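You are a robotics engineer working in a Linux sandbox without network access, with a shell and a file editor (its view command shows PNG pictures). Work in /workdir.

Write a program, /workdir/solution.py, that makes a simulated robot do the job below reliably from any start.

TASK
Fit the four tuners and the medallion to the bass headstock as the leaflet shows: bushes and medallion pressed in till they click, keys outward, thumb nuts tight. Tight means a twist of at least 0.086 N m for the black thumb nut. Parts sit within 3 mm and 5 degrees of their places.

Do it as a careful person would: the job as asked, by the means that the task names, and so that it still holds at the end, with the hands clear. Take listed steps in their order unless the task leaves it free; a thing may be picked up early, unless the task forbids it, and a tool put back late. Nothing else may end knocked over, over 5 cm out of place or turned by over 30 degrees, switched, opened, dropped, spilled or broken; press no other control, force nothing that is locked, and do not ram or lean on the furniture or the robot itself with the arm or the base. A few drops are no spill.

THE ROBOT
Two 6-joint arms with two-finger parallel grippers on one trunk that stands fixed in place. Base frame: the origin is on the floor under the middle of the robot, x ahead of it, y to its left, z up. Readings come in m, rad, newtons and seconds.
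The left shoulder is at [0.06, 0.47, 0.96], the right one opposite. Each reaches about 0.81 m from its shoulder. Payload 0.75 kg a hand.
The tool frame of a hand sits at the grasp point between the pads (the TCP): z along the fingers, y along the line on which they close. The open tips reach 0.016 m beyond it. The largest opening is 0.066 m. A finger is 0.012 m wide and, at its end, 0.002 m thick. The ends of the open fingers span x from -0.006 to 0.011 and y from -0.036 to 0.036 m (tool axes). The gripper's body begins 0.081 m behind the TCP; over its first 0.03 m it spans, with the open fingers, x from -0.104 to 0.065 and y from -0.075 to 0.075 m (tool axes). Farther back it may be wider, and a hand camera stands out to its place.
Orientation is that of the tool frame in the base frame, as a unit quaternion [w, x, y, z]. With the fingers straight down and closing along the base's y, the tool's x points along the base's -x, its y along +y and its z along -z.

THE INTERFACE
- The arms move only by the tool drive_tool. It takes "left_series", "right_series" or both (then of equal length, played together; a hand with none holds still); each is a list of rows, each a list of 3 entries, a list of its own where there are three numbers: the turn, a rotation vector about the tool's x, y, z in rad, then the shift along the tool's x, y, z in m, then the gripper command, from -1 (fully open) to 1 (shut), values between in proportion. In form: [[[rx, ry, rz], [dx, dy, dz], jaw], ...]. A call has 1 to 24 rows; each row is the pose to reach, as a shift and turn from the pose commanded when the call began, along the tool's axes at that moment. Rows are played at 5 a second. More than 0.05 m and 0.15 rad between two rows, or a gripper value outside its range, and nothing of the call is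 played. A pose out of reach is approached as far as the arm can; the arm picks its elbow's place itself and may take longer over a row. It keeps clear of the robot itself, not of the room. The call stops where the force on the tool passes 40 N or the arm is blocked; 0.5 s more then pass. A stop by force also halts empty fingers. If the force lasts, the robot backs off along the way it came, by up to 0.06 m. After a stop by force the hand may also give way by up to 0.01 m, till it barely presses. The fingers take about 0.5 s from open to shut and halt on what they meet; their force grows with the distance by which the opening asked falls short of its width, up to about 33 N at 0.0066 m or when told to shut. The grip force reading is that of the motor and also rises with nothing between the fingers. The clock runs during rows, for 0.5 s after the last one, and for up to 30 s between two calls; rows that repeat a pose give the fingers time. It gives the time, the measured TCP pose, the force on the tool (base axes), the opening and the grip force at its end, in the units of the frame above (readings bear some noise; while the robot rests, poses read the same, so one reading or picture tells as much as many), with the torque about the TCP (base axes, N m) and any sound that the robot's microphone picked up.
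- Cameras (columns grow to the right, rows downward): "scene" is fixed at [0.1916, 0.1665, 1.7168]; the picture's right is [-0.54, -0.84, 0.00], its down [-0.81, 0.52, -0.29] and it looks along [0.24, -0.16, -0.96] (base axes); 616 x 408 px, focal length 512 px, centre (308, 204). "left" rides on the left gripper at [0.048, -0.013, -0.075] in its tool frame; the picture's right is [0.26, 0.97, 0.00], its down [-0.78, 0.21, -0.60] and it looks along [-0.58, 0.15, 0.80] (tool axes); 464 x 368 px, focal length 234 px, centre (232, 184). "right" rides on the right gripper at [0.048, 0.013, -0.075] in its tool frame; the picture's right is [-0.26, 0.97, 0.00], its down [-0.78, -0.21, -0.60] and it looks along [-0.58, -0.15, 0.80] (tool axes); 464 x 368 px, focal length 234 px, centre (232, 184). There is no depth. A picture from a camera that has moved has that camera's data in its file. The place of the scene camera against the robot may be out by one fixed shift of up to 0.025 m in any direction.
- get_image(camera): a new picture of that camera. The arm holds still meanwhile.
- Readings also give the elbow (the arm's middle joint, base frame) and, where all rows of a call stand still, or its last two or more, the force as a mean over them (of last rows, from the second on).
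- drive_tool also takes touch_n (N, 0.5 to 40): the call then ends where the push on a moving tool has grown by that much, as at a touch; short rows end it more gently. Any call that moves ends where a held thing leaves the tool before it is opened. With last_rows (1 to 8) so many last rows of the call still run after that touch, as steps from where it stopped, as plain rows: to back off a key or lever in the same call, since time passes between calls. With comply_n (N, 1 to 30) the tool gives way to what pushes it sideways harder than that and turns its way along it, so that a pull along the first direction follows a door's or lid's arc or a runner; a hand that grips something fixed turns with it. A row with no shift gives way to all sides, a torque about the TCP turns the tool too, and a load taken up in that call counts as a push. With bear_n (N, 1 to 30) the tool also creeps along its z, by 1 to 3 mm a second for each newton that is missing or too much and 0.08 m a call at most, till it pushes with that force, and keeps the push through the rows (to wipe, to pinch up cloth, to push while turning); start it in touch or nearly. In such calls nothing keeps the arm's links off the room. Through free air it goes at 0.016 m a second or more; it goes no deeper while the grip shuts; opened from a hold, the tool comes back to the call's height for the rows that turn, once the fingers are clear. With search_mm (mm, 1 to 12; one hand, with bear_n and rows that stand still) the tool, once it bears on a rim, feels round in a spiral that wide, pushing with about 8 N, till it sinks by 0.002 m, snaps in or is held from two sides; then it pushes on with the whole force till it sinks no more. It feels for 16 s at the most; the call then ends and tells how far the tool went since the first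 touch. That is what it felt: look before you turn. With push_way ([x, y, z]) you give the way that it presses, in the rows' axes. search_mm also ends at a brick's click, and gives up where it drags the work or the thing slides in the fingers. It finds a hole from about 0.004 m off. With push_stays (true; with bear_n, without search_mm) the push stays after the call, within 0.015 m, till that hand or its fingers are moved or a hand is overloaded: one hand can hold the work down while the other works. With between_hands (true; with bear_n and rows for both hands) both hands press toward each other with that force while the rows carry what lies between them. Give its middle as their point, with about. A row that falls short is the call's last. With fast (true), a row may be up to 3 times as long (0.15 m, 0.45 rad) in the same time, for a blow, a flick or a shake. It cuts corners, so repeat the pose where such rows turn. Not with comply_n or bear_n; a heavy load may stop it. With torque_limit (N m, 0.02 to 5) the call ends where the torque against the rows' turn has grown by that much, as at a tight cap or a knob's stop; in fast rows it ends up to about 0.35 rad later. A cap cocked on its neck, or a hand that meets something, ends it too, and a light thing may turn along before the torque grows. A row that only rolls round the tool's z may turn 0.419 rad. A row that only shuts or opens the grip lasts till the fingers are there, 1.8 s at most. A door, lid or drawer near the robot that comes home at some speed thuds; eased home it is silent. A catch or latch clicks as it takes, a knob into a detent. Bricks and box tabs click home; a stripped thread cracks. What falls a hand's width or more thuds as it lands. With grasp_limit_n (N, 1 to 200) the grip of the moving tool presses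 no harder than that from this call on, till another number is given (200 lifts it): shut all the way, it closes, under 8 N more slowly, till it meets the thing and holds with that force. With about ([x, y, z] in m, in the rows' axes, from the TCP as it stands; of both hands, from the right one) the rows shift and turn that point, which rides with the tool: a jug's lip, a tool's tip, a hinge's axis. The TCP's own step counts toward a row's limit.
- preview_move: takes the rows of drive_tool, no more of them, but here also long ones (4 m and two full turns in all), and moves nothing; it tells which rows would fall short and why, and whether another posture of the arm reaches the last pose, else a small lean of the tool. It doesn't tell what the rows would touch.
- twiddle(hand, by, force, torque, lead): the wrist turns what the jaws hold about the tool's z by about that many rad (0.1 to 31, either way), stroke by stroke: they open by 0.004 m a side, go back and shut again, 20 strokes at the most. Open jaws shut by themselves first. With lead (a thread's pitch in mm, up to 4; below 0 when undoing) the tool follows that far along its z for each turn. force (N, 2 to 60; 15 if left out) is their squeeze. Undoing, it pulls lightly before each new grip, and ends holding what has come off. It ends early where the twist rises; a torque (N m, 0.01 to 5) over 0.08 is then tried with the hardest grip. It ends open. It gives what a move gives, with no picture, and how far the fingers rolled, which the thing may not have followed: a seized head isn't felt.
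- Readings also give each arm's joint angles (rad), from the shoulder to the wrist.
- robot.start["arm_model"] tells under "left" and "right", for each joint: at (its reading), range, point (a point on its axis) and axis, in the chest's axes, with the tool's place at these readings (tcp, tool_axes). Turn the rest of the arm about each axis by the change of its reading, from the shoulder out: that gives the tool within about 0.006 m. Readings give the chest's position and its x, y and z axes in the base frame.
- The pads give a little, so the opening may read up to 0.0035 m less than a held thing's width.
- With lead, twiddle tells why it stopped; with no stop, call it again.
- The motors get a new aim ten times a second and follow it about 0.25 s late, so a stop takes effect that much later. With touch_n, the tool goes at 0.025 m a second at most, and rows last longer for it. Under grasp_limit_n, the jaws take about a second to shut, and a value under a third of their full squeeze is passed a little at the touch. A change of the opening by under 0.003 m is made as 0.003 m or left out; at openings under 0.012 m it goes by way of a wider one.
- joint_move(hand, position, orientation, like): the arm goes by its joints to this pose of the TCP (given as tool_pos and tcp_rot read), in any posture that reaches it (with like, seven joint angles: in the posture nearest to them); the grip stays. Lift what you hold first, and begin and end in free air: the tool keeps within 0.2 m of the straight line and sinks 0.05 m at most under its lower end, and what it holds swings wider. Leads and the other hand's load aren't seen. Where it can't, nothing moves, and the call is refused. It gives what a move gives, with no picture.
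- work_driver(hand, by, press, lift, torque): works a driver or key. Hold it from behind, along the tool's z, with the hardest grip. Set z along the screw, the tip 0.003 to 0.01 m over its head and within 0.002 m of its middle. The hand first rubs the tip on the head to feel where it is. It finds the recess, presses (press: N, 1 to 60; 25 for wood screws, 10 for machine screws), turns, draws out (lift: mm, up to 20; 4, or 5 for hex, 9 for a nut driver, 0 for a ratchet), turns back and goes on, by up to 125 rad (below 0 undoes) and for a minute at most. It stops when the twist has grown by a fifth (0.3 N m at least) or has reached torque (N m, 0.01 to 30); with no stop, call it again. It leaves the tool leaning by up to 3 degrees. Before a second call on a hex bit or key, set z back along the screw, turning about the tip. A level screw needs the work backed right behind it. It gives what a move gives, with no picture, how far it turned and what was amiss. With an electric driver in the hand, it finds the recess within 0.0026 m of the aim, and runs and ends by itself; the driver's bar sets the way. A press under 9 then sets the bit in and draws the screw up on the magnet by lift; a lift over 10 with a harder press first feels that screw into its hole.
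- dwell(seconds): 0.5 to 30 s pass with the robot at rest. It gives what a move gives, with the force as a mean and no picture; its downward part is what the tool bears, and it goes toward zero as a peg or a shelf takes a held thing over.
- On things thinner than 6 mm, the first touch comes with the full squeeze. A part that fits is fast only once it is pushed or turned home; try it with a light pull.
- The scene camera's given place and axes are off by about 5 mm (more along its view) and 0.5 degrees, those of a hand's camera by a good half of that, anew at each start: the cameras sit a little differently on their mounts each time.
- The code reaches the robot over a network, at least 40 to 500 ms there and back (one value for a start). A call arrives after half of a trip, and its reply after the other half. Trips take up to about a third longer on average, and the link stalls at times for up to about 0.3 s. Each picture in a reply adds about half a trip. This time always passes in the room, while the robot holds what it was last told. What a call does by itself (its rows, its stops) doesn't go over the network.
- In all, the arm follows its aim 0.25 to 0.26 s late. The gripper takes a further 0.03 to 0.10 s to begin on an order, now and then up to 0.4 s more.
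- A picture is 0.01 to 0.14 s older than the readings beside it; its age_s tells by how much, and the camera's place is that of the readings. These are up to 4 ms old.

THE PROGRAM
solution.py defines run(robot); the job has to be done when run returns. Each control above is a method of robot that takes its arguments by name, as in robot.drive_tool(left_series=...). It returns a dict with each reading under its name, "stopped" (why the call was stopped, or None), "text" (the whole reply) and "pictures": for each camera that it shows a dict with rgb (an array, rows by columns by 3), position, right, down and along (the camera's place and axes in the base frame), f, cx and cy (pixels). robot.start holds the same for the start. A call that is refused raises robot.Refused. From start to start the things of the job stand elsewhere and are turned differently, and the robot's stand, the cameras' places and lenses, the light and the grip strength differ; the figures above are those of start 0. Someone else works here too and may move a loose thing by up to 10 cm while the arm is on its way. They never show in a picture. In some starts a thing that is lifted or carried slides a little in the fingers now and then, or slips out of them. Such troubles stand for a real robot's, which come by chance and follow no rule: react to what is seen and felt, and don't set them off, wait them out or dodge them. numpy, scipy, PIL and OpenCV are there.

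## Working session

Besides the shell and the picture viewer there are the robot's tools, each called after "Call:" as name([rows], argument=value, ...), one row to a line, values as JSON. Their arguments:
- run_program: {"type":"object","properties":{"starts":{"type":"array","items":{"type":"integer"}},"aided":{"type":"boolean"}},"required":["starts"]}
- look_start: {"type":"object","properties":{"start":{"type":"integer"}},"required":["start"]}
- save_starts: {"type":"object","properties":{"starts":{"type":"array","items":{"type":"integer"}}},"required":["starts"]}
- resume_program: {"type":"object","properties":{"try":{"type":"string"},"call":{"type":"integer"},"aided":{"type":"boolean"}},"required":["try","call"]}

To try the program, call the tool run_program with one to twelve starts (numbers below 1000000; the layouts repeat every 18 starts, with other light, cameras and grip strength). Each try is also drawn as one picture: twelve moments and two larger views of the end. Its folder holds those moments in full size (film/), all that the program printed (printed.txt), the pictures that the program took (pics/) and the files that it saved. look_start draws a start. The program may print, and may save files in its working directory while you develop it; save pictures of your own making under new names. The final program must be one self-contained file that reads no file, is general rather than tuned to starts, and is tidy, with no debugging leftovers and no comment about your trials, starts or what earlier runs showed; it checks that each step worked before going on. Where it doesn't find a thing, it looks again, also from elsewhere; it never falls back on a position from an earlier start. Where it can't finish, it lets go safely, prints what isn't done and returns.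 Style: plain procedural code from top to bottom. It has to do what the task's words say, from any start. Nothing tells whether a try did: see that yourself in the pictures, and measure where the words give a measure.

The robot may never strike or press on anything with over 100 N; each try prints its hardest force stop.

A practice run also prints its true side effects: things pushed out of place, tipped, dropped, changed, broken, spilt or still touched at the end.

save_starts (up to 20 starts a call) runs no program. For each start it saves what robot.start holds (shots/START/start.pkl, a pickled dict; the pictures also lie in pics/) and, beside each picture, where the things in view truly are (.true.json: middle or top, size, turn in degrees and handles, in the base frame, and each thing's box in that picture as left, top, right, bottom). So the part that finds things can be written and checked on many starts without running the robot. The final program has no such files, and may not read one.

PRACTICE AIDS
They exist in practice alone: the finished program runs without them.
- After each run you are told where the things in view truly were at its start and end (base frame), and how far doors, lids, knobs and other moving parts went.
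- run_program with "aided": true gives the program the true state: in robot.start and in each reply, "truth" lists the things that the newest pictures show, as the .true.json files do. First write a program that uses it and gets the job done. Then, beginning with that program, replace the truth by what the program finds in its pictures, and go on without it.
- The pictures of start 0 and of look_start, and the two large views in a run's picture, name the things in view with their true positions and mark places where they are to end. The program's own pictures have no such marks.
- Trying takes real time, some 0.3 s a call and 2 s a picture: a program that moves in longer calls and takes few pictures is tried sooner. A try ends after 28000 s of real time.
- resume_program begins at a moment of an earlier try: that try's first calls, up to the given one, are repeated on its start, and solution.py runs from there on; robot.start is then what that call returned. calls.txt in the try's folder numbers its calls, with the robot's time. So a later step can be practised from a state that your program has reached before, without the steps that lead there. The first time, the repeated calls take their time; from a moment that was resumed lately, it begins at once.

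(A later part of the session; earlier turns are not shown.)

```bash
cd /workdir && ls && wc -l src/*.py && cat build.sh && ls dev && ls -d tries/* | tail -30
```

```text
build.sh
dev
pics
runs
shots
solution.py
src
start0
v
  107 src/a_kin.py
  171 src/b_move.py
  199 src/c_see.py
  137 src/d_cal.py
  197 src/e_survey.py
  272 src/f_skill.py
   37 src/g_bush.py
  151 src/h_plate.py
   77 src/i_nut.py
   49 src/j_post.py
  140 src/m_job.py
   69 src/z_dev.py
 1606 total
#!/bin/bash
cd /workdir; cat src/[a-y]_*.py src/z_dev.py > dev/lib.py; cp dev/lib.py solution.py; cat >> solution.py
base.py
cal1.pkl
cal1.py
cal2.pkl
cal2.py
cal3.py
cal3_dir.pkl
cal3_gain.pkl
cal3_none.pkl
cal3_sg.pkl
cal4.py
cal4h.py
cal5.pkl
cal5.py
cal5h.py
cal6.py
cal7.py
d.py
d.sh
dir.txt
e1.py
e10.py
e11.py
e12.py
e13.py
e14.py
e2.py
e3.py
e4.py
e5.py
e6.py
e7.py
e8.py
e9.py
ed.py
ev.sh
fg1.py
fg2.py
final.py
fr1.py
fr2.py
fr3.py
fr4.py
fr5.py
full.py
gain.txt
geo.py
gp.sh
kin0.py
lay.pkl
lib.py
mont.py
moved.py
mv.py
none.txt
nuts.py
o1.py
o2.py
outline.npy
p1.py
p2.py
p3.py
p4.py
pj.py
pk.py
plot.py
pn.py
pr.py
q1.py
q2.pkl
q2.py
q3.py
q4.py
q5.py
q6.py
q7.py
s2.py
s3.py
seen.sh
sg.txt
sysid.py
t.py
t1.py
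t10.py
t11.py
t2.py
t3.py
t4.py
t5.py
t6.py
t7.py
t8.py
t9.py
u1.py
u10.py
u11.py
u12.py
u13.py
u14.py
u15.py
u16.py
u17.py
u2.py
u3.py
u4.py
u5.py
u6.py
u7.py
u8.py
u9.py
v.py
vis.py
x.py
x_b.py
x_bush.py
x_grip.py
x_nut1.py
x_stress.py
x_wedge.pyls: cannot access 'tries/*': No such file or directory
```

```bash
cd /workdir && cat src/a_kin.py src/b_move.py
```

```text
"""Fits the bushes, tuner plates, thumb nuts, string posts and the medallion to the bass headstock."""
import cv2
import numpy as np
from scipy.interpolate import CubicSpline
from scipy.spatial.transform import Rotation

MM = 0.001
DEG = np.pi / 180
UP = np.array([0.0, 0.0, 1.0])
HANDS = ("left", "right")

# ---------------------------------------------------------------- the arms

SHOULDER = {"left": np.array([0.06, 0.47, 0.96]), "right": np.array([0.06, -0.47, 0.96])}
SIDE = {"left": 1, "right": -1}
JOINT_SIGNS = {"left": np.array([-1, 1, 1, -1, 1, -1]), "right": np.ones(6)}
UPPER_ARM = np.array([0.0595, 0.0, 0.3])
FOREARM = 0.3
HAND_LENGTH = 0.1997
REACH = 0.592
EASY_REACH = 0.57
STIFFNESS = np.array([300, 230, 200, 60, 70, 20])
FULL_GAP = 0.066

# Points of the tool frame: between the middles of the fingertips, their rear corners and the pads' ends.
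TIP = np.array([3.5, 0, 15.8]) * MM
HEEL = np.array([-0.5, 0, 15.8]) * MM
PAD = np.array([3.3, 0, 13]) * MM

state = {}


def rot_y(angle):
    c, s = np.cos(angle), np.sin(angle)
    return np.array([[c, 0, s], [0, 1, 0], [-s, 0, c]])


def rot_z(angle):
    c, s = np.cos(angle), np.sin(angle)
    return np.array([[c, -s, 0], [s, c, 0], [0, 0, 1]])


def rot(vector):
    return cv2.Rodrigues(np.array(vector, float))[0]


def rotvec(matrix):
    return Rotation.from_matrix(matrix).as_rotvec()


def norm(vector):
    return np.linalg.norm(vector, axis=-1)


def wrap(angle):
    return (angle + np.pi) % (2 * np.pi) - np.pi


def other_than(hand):
    return HANDS[hand == "left"]


def chain(hand, q):
    """The TCP's place and axes at the joint angles q, and its Jacobian."""
    frames = [rot_z(q[0])]
    for turn, angle in zip((rot_y, rot_y, rot_z, rot_y, rot_z), q[1:]):
        frames.append(frames[-1] @ turn(angle))
    elbow = SHOULDER[hand] + frames[1] @ UPPER_ARM
    wrist = elbow + frames[2][:, 2] * FOREARM
    place = wrist + frames[5][:, 2] * HAND_LENGTH
    axes = np.array([frame[:, k] for frame, k in zip(frames, (2, 1, 1, 2, 1, 2))])
    pivots = np.array([SHOULDER[hand], SHOULDER[hand], elbow, wrist, wrist, wrist])
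    return place, frames[5], np.vstack([np.cross(axes, place - pivots).T, axes.T])


def forward(hand, q):
    return chain(hand, q)[:2]


def wrist_of(hand, place, axes):
    return place - axes[:, 2] * HAND_LENGTH - SHOULDER[hand]


def inverse(hand, place, axes):
    wrist = wrist_of(hand, place, axes)
    upper, crank = norm(UPPER_ARM), np.arctan2(UPPER_ARM[0], UPPER_ARM[2])
    bend = np.arccos(np.clip((wrist @ wrist - upper**2 - FOREARM**2) / (2 * upper * FOREARM), -1, 1))
    waist = np.arctan2(wrist[1], wrist[0])
    lift = (np.arctan2(norm(wrist[:2]), wrist[2]) - crank
            - np.arctan2(FOREARM * np.sin(bend), upper + FOREARM * np.cos(bend)))
    m = (rot_z(waist) @ rot_y(lift + bend + crank)).T @ axes
    return np.array([waist, lift, bend + crank, np.arctan2(m[1, 2], m[0, 2]),
                     np.arccos(np.clip(m[2, 2], -1, 1)), np.arctan2(m[2, 1], -m[2, 0])])


def bearing(hand, place):
    return np.arctan2(place[1] - SHOULDER[hand][1], place[0] - SHOULDER[hand][0])


def attitude(heading, lean, roll):
    """Tool axes: fingers down, leaning by lean toward heading, rolled about themselves."""
    return rot_z(heading) @ rot_y(np.pi - lean) @ rot_z(roll)


def flipped(hand, place, lean):
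    """The working attitude: leaning outward with the camera outermost, where it looks straight down."""
    return attitude(bearing(hand, place) - SIDE[hand] * 16 * DEG, lean, np.pi)


# ---------------------------------------------------------------- moving

def note(reply):
    state["reading"], heard = reply, str(reply.get("heard"))
    state["clicks"] += ("snap" in heard or "click" in heard) - ("pop" in heard)


def reading(hand, name):
    return np.array(state["reading"][f"{hand}_{name}"])


def read_joints(hand):
    """The joint angles, refined by the finer reading of the TCP's pose."""
    q = np.delete(reading(hand, "joint angles"), 2) * JOINT_SIGNS[hand]
    place, axes, jacobian = chain(hand, q)
    read_axes = Rotation.from_quat(np.roll(reading(hand, "tcp_rot"), -1)).as_matrix()
    miss = np.r_[reading(hand, "tool_pos") - place, rotvec(read_axes @ axes.T)]
    weighted = jacobian.T * np.repeat([100, 1], 3)
    return q + np.linalg.solve(weighted @ jacobian + np.eye(6), weighted @ miss)


def true_joints(hand):
    return read_joints(hand) + state["errors"][hand][:6]


def tool(hand):
    """Where the TCP truly is."""
    return forward(hand, true_joints(hand))


def aim(hand):
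    """The true joint angles that the arm was last told to take."""
    return inverse(hand, *state["told"][hand]) + state["errors"][hand][:6]


def steer(hand, q, way=0.0, force=np.zeros(3)):
    """The aim that brings the soft joints to q, each coming the given way, while the TCP pushes with force."""
    load = 21.7 * (rot_y(q[1]) @ UPPER_ARM)[0] + 12.9 * FOREARM * np.sin(q[1] + q[2])
    sag = np.array([0, 2.43 * load, 10, 0, -1, 0]) * 1e-3 + state["drift"][hand]
    friction = np.array([2.2, 4.3 + 1.28 * abs(load), 6.5, 2, 2, 1]) * 1e-3
    return q - sag + friction * np.clip(way / 1e-3, -1, 1) + force @ chain(hand, q)[2][:3] / STIFFNESS


def jaw_for(hand):
    return float(np.clip(1 - 2 * state["gap"][hand] / FULL_GAP, -1, 1))


def reset_aim(hand):
    """Tells the arm to stay where it is, so that its aim is known again; where it may not, it backs off first."""
    robot = state["robot"]
    for _ in range(6):
        place, axes = state["told"][hand] = forward(hand, steer(hand, read_joints(hand)))
        orientation = np.roll(Rotation.from_matrix(axes).as_quat(), 1)
        try:
            return note(robot.joint_move(hand=hand, position=place.tolist(), orientation=orientation.tolist()))
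        except robot.Refused:
            shift = (0.01 * UP + 0.02 * (SHOULDER[hand] - place)) @ axes
            note(robot.drive_tool(**{f"{hand}_series": [[[0, 0, 0], shift.tolist(), jaw_for(hand)]]}))
    raise RuntimeError(f"the {hand} arm is stuck")


def stride(hand, a, b, pace):
    """How many rows it takes from one set of joint angles to another."""
    if np.allclose(a[:5], b[:5]):
        return abs(a[5] - b[5]) / 0.4
    (start, frame), (place, axes) = forward(hand, a), forward(hand, b)
    return max(norm(place - start) / pace, norm(rotvec(frame.T @ axes)) / 0.14)


def play(hand, aims, gap=None, **options):
    """Drives the arm through a list of aims; tells why it stopped, if it did."""
    if gap is not None:
        state["gap"][hand] = gap
    jaw, poses = jaw_for(hand), []
    for a, b in zip([aim(hand)] + aims, aims):
        count = int(stride(hand, a, b, 0.047)) + 1
        poses += [forward(hand, q - state["errors"][hand][:6]) for q in np.linspace(a, b, count + 1)[1:]]
    for first in range(0, len(poses), 24):
        (start, frame), batch = state["told"][hand], poses[first:first + 24]
        rows = [[rotvec(frame.T @ axes).tolist(), (frame.T @ (place - start)).tolist(), jaw] for place, axes in batch]
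        note(state["robot"].drive_tool(**{f"{hand}_series": rows}, **options))
        state["told"][hand] = batch[-1]
        stopped = state["reading"]["stopped"]
        if stopped:
            for either in sorted(HANDS, key=lambda either: either != hand):
                reset_aim(either)
            return stopped
    return None


def follow(hand, path, pace, learning=0.0, push=0.0, **options):
    """Follows path, which gives true joint angles for 0 to 1, in rows no longer than pace, and rests at its end.

    In free air, the share learning of what the joints miss goes into later aims. In touch, it bears down with push.
    """
    count = int(4.2 * max(stride(hand, path(s), path(s + 0.25), pace) for s in (0, 0.25, 0.5, 0.75))) + 1
    stations = [path(s) for s in np.linspace(0, 1, count + 1)]
    aims = [steer(hand, b, (b - a) * count, -UP * push) for a, b in zip(stations, stations[1:])]
    stopped = play(hand, aims + [aims[-1], steer(hand, stations[-1], 0, -UP * push)], **options)
    if stopped:
        raise RuntimeError(stopped)
    if norm(tool(hand)[0] - forward(hand, stations[-1])[0]) > 0.02:
        reset_aim(hand)
        raise RuntimeError(f"the {hand} hand is not where it was sent")
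    state["drift"][hand] += learning * np.clip(true_joints(hand) - stations[-1], -0.006, 0.006)


def lowest_tip(hand, q):
    """The height of the lower fingertip at the joint angles q, were the fingers wide open."""
    place, axes = forward(hand, q)
    return (place + axes @ TIP)[2] - abs(axes[2, 1]) * FULL_GAP / 2


def swing(hand, place, axes, **options):
    """Goes to a pose by the joints, in a slight arc, so that the fingers don't dip on the way."""
    start, goal = true_joints(hand), inverse(hand, place, axes)
    first, last = lowest_tip(hand, start), lowest_tip(hand, goal)
    arc = 0.012 * min(abs(goal - start).max(), 1)**2

    def path(s):
        q = start + (goal - start) * s
        dip = first + (last - first) * s + arc * np.sin(np.pi * s) - lowest_tip(hand, q)
        q[1] += max(dip, 0) / chain(hand, q)[2][2, 1]
        return q

    follow(hand, path, 0.044, 0.15, **options)


def where(hand, point):
    """Where a point of the tool is."""
    place, axes = tool(hand)
    return place + axes @ point


def slide(hand, point, place, axes=None, pace=0.012, **options):
    """Takes a point of the tool to a place in a straight line, while the tool turns to axes."""
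    here, now = where(hand, point), tool(hand)[1]
    turn = np.zeros(3) if axes is None else rotvec(axes @ now.T)

    def path(s):
        frame = rot(turn * s) @ now
        return inverse(hand, here + (place - here) * s - frame @ point, frame)

    follow(hand, path, pace, **options)


def nudge(hand, point, shift, turn=0.0, **options):
    """Shifts a point of the tool a little by the shoulder and the wrist alone, which step the finest."""
    q = true_joints(hand)
    _, axes, jacobian = chain(hand, q)
    moves = jacobian[:3] + np.cross(jacobian[3:].T, axes @ point).T
    change, used = np.zeros(6), [1, 3, 4, 5]
    change[used] = np.linalg.solve(np.vstack([moves, jacobian[5]])[:, used], np.r_[shift, turn])
    change /= max(abs(change).max() / 0.12, 1)
    follow(hand, lambda s: q + change * s, 0.004, **options)


def settle(hand, point, place, within, height, tries=8):
    """Nudges a point of the tool till it is about within a distance of a place and a height of its level."""
    for leeway in np.linspace(1, 1.7, tries):
        miss = place - where(hand, point)
        if norm(miss[:2]) < within * leeway and abs(miss[2]) < height * leeway:
            break
        nudge(hand, point, miss, learning=0.25)


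def set_gap(hand, gap, **options):
    play(hand, [aim(hand)], gap, **options)
    return float(reading(hand, "finger_gap"))
```

```bash
cd /workdir && cat src/c_see.py src/d_cal.py
```

```text
# ---------------------------------------------------------------- shapes
# A shape is a list of edge points, each with its outward normal, its tangent and the colour
# in which the inside exceeds the outside. A thing's pose is a 4 x 4 matrix.

BRIGHT = np.array([0.4, 0.5, 0.1])
DARK = -BRIGHT
ANY = np.zeros(3)


def curve(points, tangents, z, tint):
    """A level outline in mm, running anticlockwise round its inside."""
    tangents = np.c_[tangents / norm(tangents)[:, None], np.zeros(len(points))]
    points = np.c_[points, np.full(len(points), z)] * MM
    return np.stack([points, np.cross(tangents, UP), tangents, np.tile(tint, (len(points), 1))], 1)


def ring(radius, tint, centre=(0, 0), z=0, count=32):
    angles = np.arange(count) * 2 * np.pi / count
    spokes = np.c_[np.cos(angles), np.sin(angles)]
    return curve(centre + spokes * radius, spokes[:, ::-1] * [-1, 1] * radius, z, tint)


def line(a, b, tint, z=0, count=12):
    return curve(np.linspace(a, b, count), np.tile(np.subtract(b, a), (count, 1)), z, tint)


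def smooth_outline(points, tint, z=0):
    lengths = np.r_[0, np.cumsum(norm(np.diff(points, axis=0)))]
    spline, along = CubicSpline(lengths, points), np.arange(2, lengths[-1] - 2, 3)
    return curve(spline(along), spline(along, 1), z, tint)


def pose_at(place, axes=np.eye(3)):
    return np.block([[axes, np.reshape(place, (3, 1))], [np.zeros(3), 1]])


def posed(shape, pose):
    result = shape.copy()
    result[:, :3] = shape[:, :3] @ pose[:3, :3].T
    result[:, 0] += pose[:3, 3]
    return result


def spot_on(pose, x=0, y=0, z=0):
    """The place of a thing's point, given in mm along its own axes."""
    return pose[:3] @ [x * MM, y * MM, z * MM, 1]


def turn_of(pose):
    return np.arctan2(pose[1, 0], pose[0, 0])


def moved(pose, step):
    """A pose shifted by the first three numbers and turned about its origin by the last three."""
    return pose_at(spot_on(pose) + step[:3], rot(step[3:]) @ pose[:3, :3])


HOLES = np.array([[21, 25], [21, -45], [-21, 45], [-21, -25]])
HOLE_RADIUS = 8.85
MEDALLION_HOLE = np.array([0, -87])
HEAD_OUTLINE = smooth_outline([
    (-21, -104.2), (-22.7, -93.9), (-26.5, -86.5), (-33.8, -80.1), (-38.7, -72.5), (-41.1, -62.5), (-41.9, -50),
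    (-42.4, -25), (-42.6, 0), (-42.6, 30), (-42.9, 50), (-43, 60), (-42.3, 68.8), (-39.7, 76.2), (-34.5, 80.8),
    (-26.3, 82.5), (-15.1, 80.7), (-3.7, 80.2), (6.2, 81.8), (16.2, 83.6), (27.5, 82.4), (34.4, 79.8), (39.6, 74.9),
    (42.1, 68.7), (43.1, 60), (42.9, 50), (42.6, 30), (42.6, 0), (42.6, -25), (42.3, -50), (41.6, -62.5),
    (38.9, -72.8), (33.2, -81), (26.4, -87), (22.6, -94), (20.9, -104.2)], ANY)
HOLE_RINGS = {tuple(hole): ring(HOLE_RADIUS, DARK, hole) for hole in HOLES}
HOLE_RINGS[tuple(MEDALLION_HOLE)] = ring(2.8, DARK, MEDALLION_HOLE, count=12)
ALL_HOLES = np.concatenate(list(HOLE_RINGS.values()))
BARE_HEAD = np.r_[HEAD_OUTLINE, ALL_HOLES]

STUD_OFFSET = 23.05
STUD_HEIGHT = 14
WORM = (0, -16.5, 6.5)
KEY_EDGE = np.array([(-14, 4), (-11, 9.6), (-6.5, 14.6), (0, 16.5), (7, 13.6), (11.8, 7.3)])
KEY_MIDDLE = np.array([49, -16.5, 7.5])
KEY_OUTLINE = smooth_outline(np.r_[KEY_EDGE * [1, -1], [(13.3, 0)], KEY_EDGE[::-1]], ANY)
KEY = np.r_[KEY_OUTLINE, line((-33, -2.2), (-18, -2.2), ANY, -1, 8), line((-18, 2.2), (-33, 2.2), ANY, -1, 8)]
PLATE = np.concatenate([
    line((15, -10), (15, 28), ANY, count=16), line((11, 32), (-11, 32), ANY), line((-15, 28), (-15, -10), ANY, count=16),
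    ring(9.2, ANY), ring(2.65, ANY, (0, STUD_OFFSET), count=12), posed(KEY_OUTLINE, pose_at(KEY_MIDDLE * MM))])

FINGER_EDGES = [((8.8, 3.38, 13.18), (14.98, 16.34, -16.9), 20),
                ((-2.61, 0.39, 11.63), (-24.25, 6.45, -46.97), 28),
                ((5.8, 0.04, 15.9), (1.26, 0.03, 15.7), 4)]
FINGER_BODIES = [[(8.2, 0, 16), (8.2, 2.2, 16), (-1.2, 0, 16), (-28, 7.5, -57), (20, 5.4, -38), (19.5, 25.8, -39),
                  (20, 34, -57), (20, 7, -57)],
                 [(x, y, z) for y in (6, 24.5) for x, z in ((20, -37), (26, -42), (29.6, -47.5), (29.5, -53), (15, -75))]]


def finger_shape(gap):
    rows = []
    for side in (1, -1):
        for a, b, count in FINGER_EDGES:
            for point in np.linspace(a, b, count):
                rows.append([(point + [0, gap / 2 / MM, 0]) * MM, point - [3, 4, -15], np.subtract(b, a), DARK]
                            * np.array([[1, side, 1]] * 3 + [[1, 1, 1]]))
    rows = np.array(rows)
    rows[:, 1:3] /= norm(rows[:, 1:3])[..., None]
    return rows


# ---------------------------------------------------------------- pictures

def mount(hand):
    """The place and axes of a hand's camera in the tool frame."""
    errors = state["errors"][hand]
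    along = np.array([-0.5766, 0.1545 * SIDE[hand], 0.8023])
    right = np.cross(along, UP) / norm(along[:2])
    return ([0.048, -0.0128 * SIDE[hand], -0.075] + errors[6:9],
            rot(errors[9:]) @ np.array([right, np.cross(along, right), along]).T)


def take(hand):
    picture = state["robot"].get_image(camera=hand)["pictures"][hand]
    return {"hand": hand, "q": read_joints(hand), "gap": float(reading(hand, "finger_gap")), "slack": np.zeros(6),
            "rgb": cv2.GaussianBlur(np.asarray(picture["rgb"], np.float32), (0, 0), 0.7),
            "f": picture["f"], "centre": np.array([picture["cx"], picture["cy"]]) - 0.5}


def shot_chain(shot):
    return chain(shot["hand"], shot["q"] + state["errors"][shot["hand"]][:6] + shot["slack"])


def camera(shot):
    place, axes, _ = shot_chain(shot)
    offset, turn = mount(shot["hand"])
    return place + axes @ offset, axes @ turn


def project(shot, eye, points):
    seen = (points - eye[0]) @ eye[1]
    return seen[..., :2] / np.maximum(seen[..., 2:], 0.004) * shot["f"] + shot["centre"]


def on_level(shot, pixels, z):
    """Where the rays through some pixels meet the height z."""
    origin, axes = camera(shot)
    rays = np.c_[(pixels - shot["centre"]) / shot["f"], np.ones(len(pixels))] @ axes.T
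    return origin + rays * (z - origin[2]) / np.minimum(rays[:, 2:], -0.05)


def sample(image, pixels, how=cv2.INTER_LINEAR):
    return cv2.remap(image, pixels.astype(np.float32), None, how)


def clear_view(shot):
    """A mask of the pixels that the fingers leave free."""
    free = np.ones(shot["rgb"].shape[:2], np.uint8)
    for side in (1, -1):
        for body in FINGER_BODIES:
            corners = (np.array(body) * MM + [0, shot["gap"] / 2, 0]) * [1, side, 1]
            pixels = project(shot, mount(shot["hand"]), corners)
            cv2.fillConvexPoly(free, cv2.convexHull(pixels.round().astype(np.int32)), 0)
    return cv2.erode(free, np.ones((5, 5), np.uint8), borderValue=0)


def outline_pixels(shot, eye, shape):
    """A shape's points in a picture, with their outward normals there."""
    pixels = project(shot, eye, shape[:, 0])
    across = (project(shot, eye, shape[:, 0] + shape[:, 2] * 1e-4) - pixels)[:, ::-1] * [1, -1]
    outward = project(shot, eye, shape[:, 0] + shape[:, 1] * 1e-4) - pixels
    return pixels, across * (np.sign(np.sum(across * outward, 1)) / (norm(across) + 1e-12))[:, None]


def trace(shot, eye, shape, reach, free):
    """Seeks each point's edge within reach pixels: gives the points found, their pixels and their normals."""
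    pixels, normals = outline_pixels(shot, eye, shape)
    steps = np.arange(-reach - 1, reach + 1.01, 0.25)
    grid = pixels[:, None] + normals[:, None] * steps[:, None]
    colours = sample(shot["rgb"], grid, cv2.INTER_CUBIC)
    drop = colours[:, :-6] - colours[:, 6:]
    tints = shape[:, 3]
    strength = np.where(tints.any(1)[:, None], np.einsum("nsc,nc->ns", drop, tints), norm(drop) * 0.6)
    peak = strength[:, 1:-1].argmax(1) + 1
    before, best, after = (strength[np.arange(len(peak)), peak + k] for k in (-1, 0, 1))
    shift = steps[peak + 3] + 0.125 * (before - after) / np.minimum(before - 2 * best + after, -1e-9)
    found = (best >= before) & (best >= after) & (best > 6) & sample(free, grid, cv2.INTER_NEAREST).all(1)
    return found, (pixels + normals * shift[:, None])[found], normals[found]


def misfit(shot, eye, points, pixels, normals):
    """How far points lie off their edges, in pixels, and how that grows as they shift."""
    seen = (points - eye[0]) @ eye[1]
    slope = np.c_[normals, -np.sum(normals * seen[:, :2], 1) / seen[:, 2]] * shot["f"] / seen[:, 2:]
    return np.sum((project(shot, eye, points) - pixels) * normals, 1), slope @ eye[1].T


def about(origin, points, slope):
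    """How the misfit grows as the points shift together and turn about origin."""
    return np.c_[slope, np.cross(points - origin, slope)]


def trust(miss):
    """Weights that leave stray edges out of a fit."""
    scale = max(0.3, 2 * np.median(abs(miss))) if len(miss) else 1
    return 4 / (1 + (miss / scale)**2)


# ---------------------------------------------------------------- calibration

def calibrate_mount(hand, shots):
    """Finds how the camera sits on the hand from the outline of the fingers."""
    errors = state["errors"][hand]
    errors[6:] = 0
    first = shots[0]
    shape, eye = finger_shape(first["gap"]), mount(hand)
    normals = outline_pixels(first, eye, shape)[1] * 3
    shifts = np.mgrid[-11:12, -10:11, -14:15].reshape(3, -1).T * MM
    pixels = project(first, eye, shape[:, 0] - shifts[:, None])
    light = np.log(first["rgb"] @ BRIGHT + 10)
    contrast = sample(light, pixels + normals) - sample(light, pixels - normals)
    errors[6:9] = shifts[np.clip(contrast, 0, 0.9).sum(1).argmax()]
    doubt = np.repeat([0.005, 0.005], 3)**-2.0
    inside = cv2.erode(np.ones(light.shape, np.uint8), np.ones((5, 5)), borderValue=0)
    for reach in (7, 5, 3, 2, 2):
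        matrix, pull, eye = np.diag(doubt), doubt * errors[6:], mount(hand)
        for shot in shots:
            shape = finger_shape(shot["gap"])
            found, pixels, normals = trace(shot, eye, shape, reach, inside)
            miss, slope = misfit(shot, eye, shape[found, 0], pixels, normals)
            rows = -about(eye[0], shape[found, 0], slope)
            matrix += rows.T * trust(miss) @ rows
            pull += rows.T * trust(miss) @ miss
        errors[6:] -= np.linalg.solve(matrix, pull)


def dark_spots(shot):
    """The centres and radii, in pixels, of round dark spots on a light ground."""
    grey = shot["rgb"][..., :2].mean(2)
    ground = cv2.morphologyEx(grey, cv2.MORPH_CLOSE, np.ones((41, 41), np.uint8))
    spots = []
    for level in (0.62, 0.72, 0.52, 0.8):
        for contour in cv2.findContours((grey < level * ground).astype(np.uint8), cv2.RETR_LIST, cv2.CHAIN_APPROX_NONE)[0]:
            if 18 <= len(contour) <= 160 and cv2.contourArea(contour, True) < 0:
                (x, y), (narrow, wide), _ = cv2.fitEllipse(contour)
                is_round = narrow > 0.5 * wide and abs(cv2.contourArea(contour) / (np.pi * narrow * wide / 4) - 1) < 0.04
                if is_round and all(np.hypot(x - a, y - b) > r for a, b, r in spots):
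                    spots.append((x, y, wide / 2))
    return np.array(spots).reshape(-1, 3)


def spot_head(shot):
    """Finds the headstock by the pattern of its four holes: gives its pose and the holes' pixels, or None."""
    spots, eye = dark_spots(shot), camera(shot)
    flat = (on_level(shot, spots[:, :2], eye[0][2] - 1) - eye[0])[:, :2] @ [1, 1j]
    pattern = HOLES @ [1, 1j] * MM
    best, best_cost = None, np.inf
    for i, j in np.argwhere(~np.eye(len(spots), dtype=bool)):
        factor, middle = (flat[i] - flat[j]) / (pattern[1] - pattern[2]), (flat[i] + flat[j]) / 2
        drop = 1 / abs(factor)
        gaps = abs((middle + factor * pattern)[:, None] - flat) * drop
        if gaps.min(1).max() > 7 * MM:
            continue
        pose = pose_at(eye[0] + drop * np.array([middle.real, middle.imag, -1]), rot_z(np.angle(factor)))
        holes = spots[gaps.argmin(1)]
        depths = (np.array([spot_on(pose, *hole) for hole in HOLES]) - eye[0]) @ eye[1][:, 2]
        if abs(holes[:, 2] * depths / shot["f"] / MM / HOLE_RADIUS - 1.03).max() > 0.3:
            continue
        probes = np.array([[spot_on(pose, x, y) for x in range(-12, 13, 4)] for y in (0, -100, 100)])
        face, neck, beyond = np.median(sample(shot["rgb"], project(shot, eye, probes)), 1)
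        cost = gaps.min(1).max() / MM + (norm(neck - face) - norm(beyond - face)) / 10
        if cost < best_cost:
            best, best_cost = (pose, holes[:, :2]), cost
    return best


def adjust(shots):
    """Fits the joints' errors and the headstock's pose to all that the shots show of the headstock."""
    doubt = np.r_[np.tile([1, 1, 1, 3, 3, 3], 2) * DEG, 1, 1, 1, 1]**-2.0
    slack_doubt = (np.repeat([0.05, 0.15], 3) * DEG)**-2.0
    for _ in range(4):
        matrix = np.diag(doubt)
        pull = doubt * np.r_[state["errors"]["left"][:6], state["errors"]["right"][:6], np.zeros(4)]
        own_fits = []
        for shot in shots:
            marks, pixels, normals = shot["marks"]
            points = spot_on(state["head"]) + marks @ state["head"][:3, :3].T
            place, _, jacobian = shot_chain(shot)
            miss, slope = misfit(shot, camera(shot), points, pixels, normals)
            weights = trust(miss)
            own = -about(place, points, slope) @ jacobian
            rows = np.c_[own * (shot["hand"] == "left"), own * (shot["hand"] == "right"),
                         about(spot_on(state["head"]), points, slope)[:, [0, 1, 2, 5]]]
            own_matrix = own.T * weights @ own + np.diag(slack_doubt)
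            link = own.T * weights @ rows
            own_step = np.linalg.solve(own_matrix, own.T * weights @ miss + slack_doubt * shot["slack"])
            own_link = np.linalg.solve(own_matrix, link)
            matrix += rows.T * weights @ rows - link.T @ own_link
            pull += rows.T * weights @ miss - link.T @ own_step
            own_fits.append((own_step, own_link))
            shot["miss"] = miss
        step = -np.linalg.solve(matrix, pull)
        state["errors"]["left"][:6] += step[:6]
        state["errors"]["right"][:6] += step[6:12]
        state["head"] = moved(state["head"], np.r_[step[12:15], 0, 0, step[15]])
        for shot, (own_step, own_link) in zip(shots, own_fits):
            shot["slack"] -= own_step + own_link @ step


def match_holes(shot):
    """Pairs the holes, where they are expected but for a common shift, with dark spots."""
    spots, eye = dark_spots(shot), camera(shot)
    places = np.array([spot_on(state["head"], *hole) for hole in HOLES])
    expected = project(shot, eye, places)
    radii = HOLE_RADIUS * MM * shot["f"] / ((places - eye[0]) @ eye[1][:, 2])
    shifts = spots[:, :2] - expected[:, None]
    alike = (abs(spots[:, 2] / radii[:, None] - 1.03) < 0.3) & (norm(shifts) < 50)
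    pairings = [np.argwhere(alike & (norm(shifts - shift) < 0.8 * radii[:, None])) for shift in shifts[alike]]
    pairs = max(pairings, key=len, default=np.zeros((0, 2), int))
    return pairs[:, 0], spots[pairs[:, 1], :2]


def mark_holes(shot):
    """Notes where a shot shows the headstock's holes; tells whether it does."""
    sighting = spot_head(shot)
    if sighting and norm(spot_on(sighting[0]) - spot_on(state.setdefault("head", sighting[0]))) < 0.08:
        pose, pixels = sighting
        holes = np.arange(4)[::1 if abs(wrap(turn_of(pose) - turn_of(state["head"]))) < np.pi / 2 else -1]
    elif "head" in state:
        holes, pixels = match_holes(shot)
    else:
        return False
    marks = np.c_[HOLES * MM, np.zeros(4)][holes]
    shot["marks"] = (np.repeat(marks, 2, 0), np.repeat(pixels, 2, 0), np.tile(np.eye(2), (len(holes), 1)))
    return len(holes) >= 3


def calibrate_arms(shots):
    for reach in (8, 4, 2, 2):
        for shot in shots:
            found, pixels, normals = trace(shot, camera(shot), posed(ALL_HOLES, state["head"]), reach, clear_view(shot))
            shot["marks"] = (ALL_HOLES[found, 0], pixels, normals)
        adjust(shots)
```

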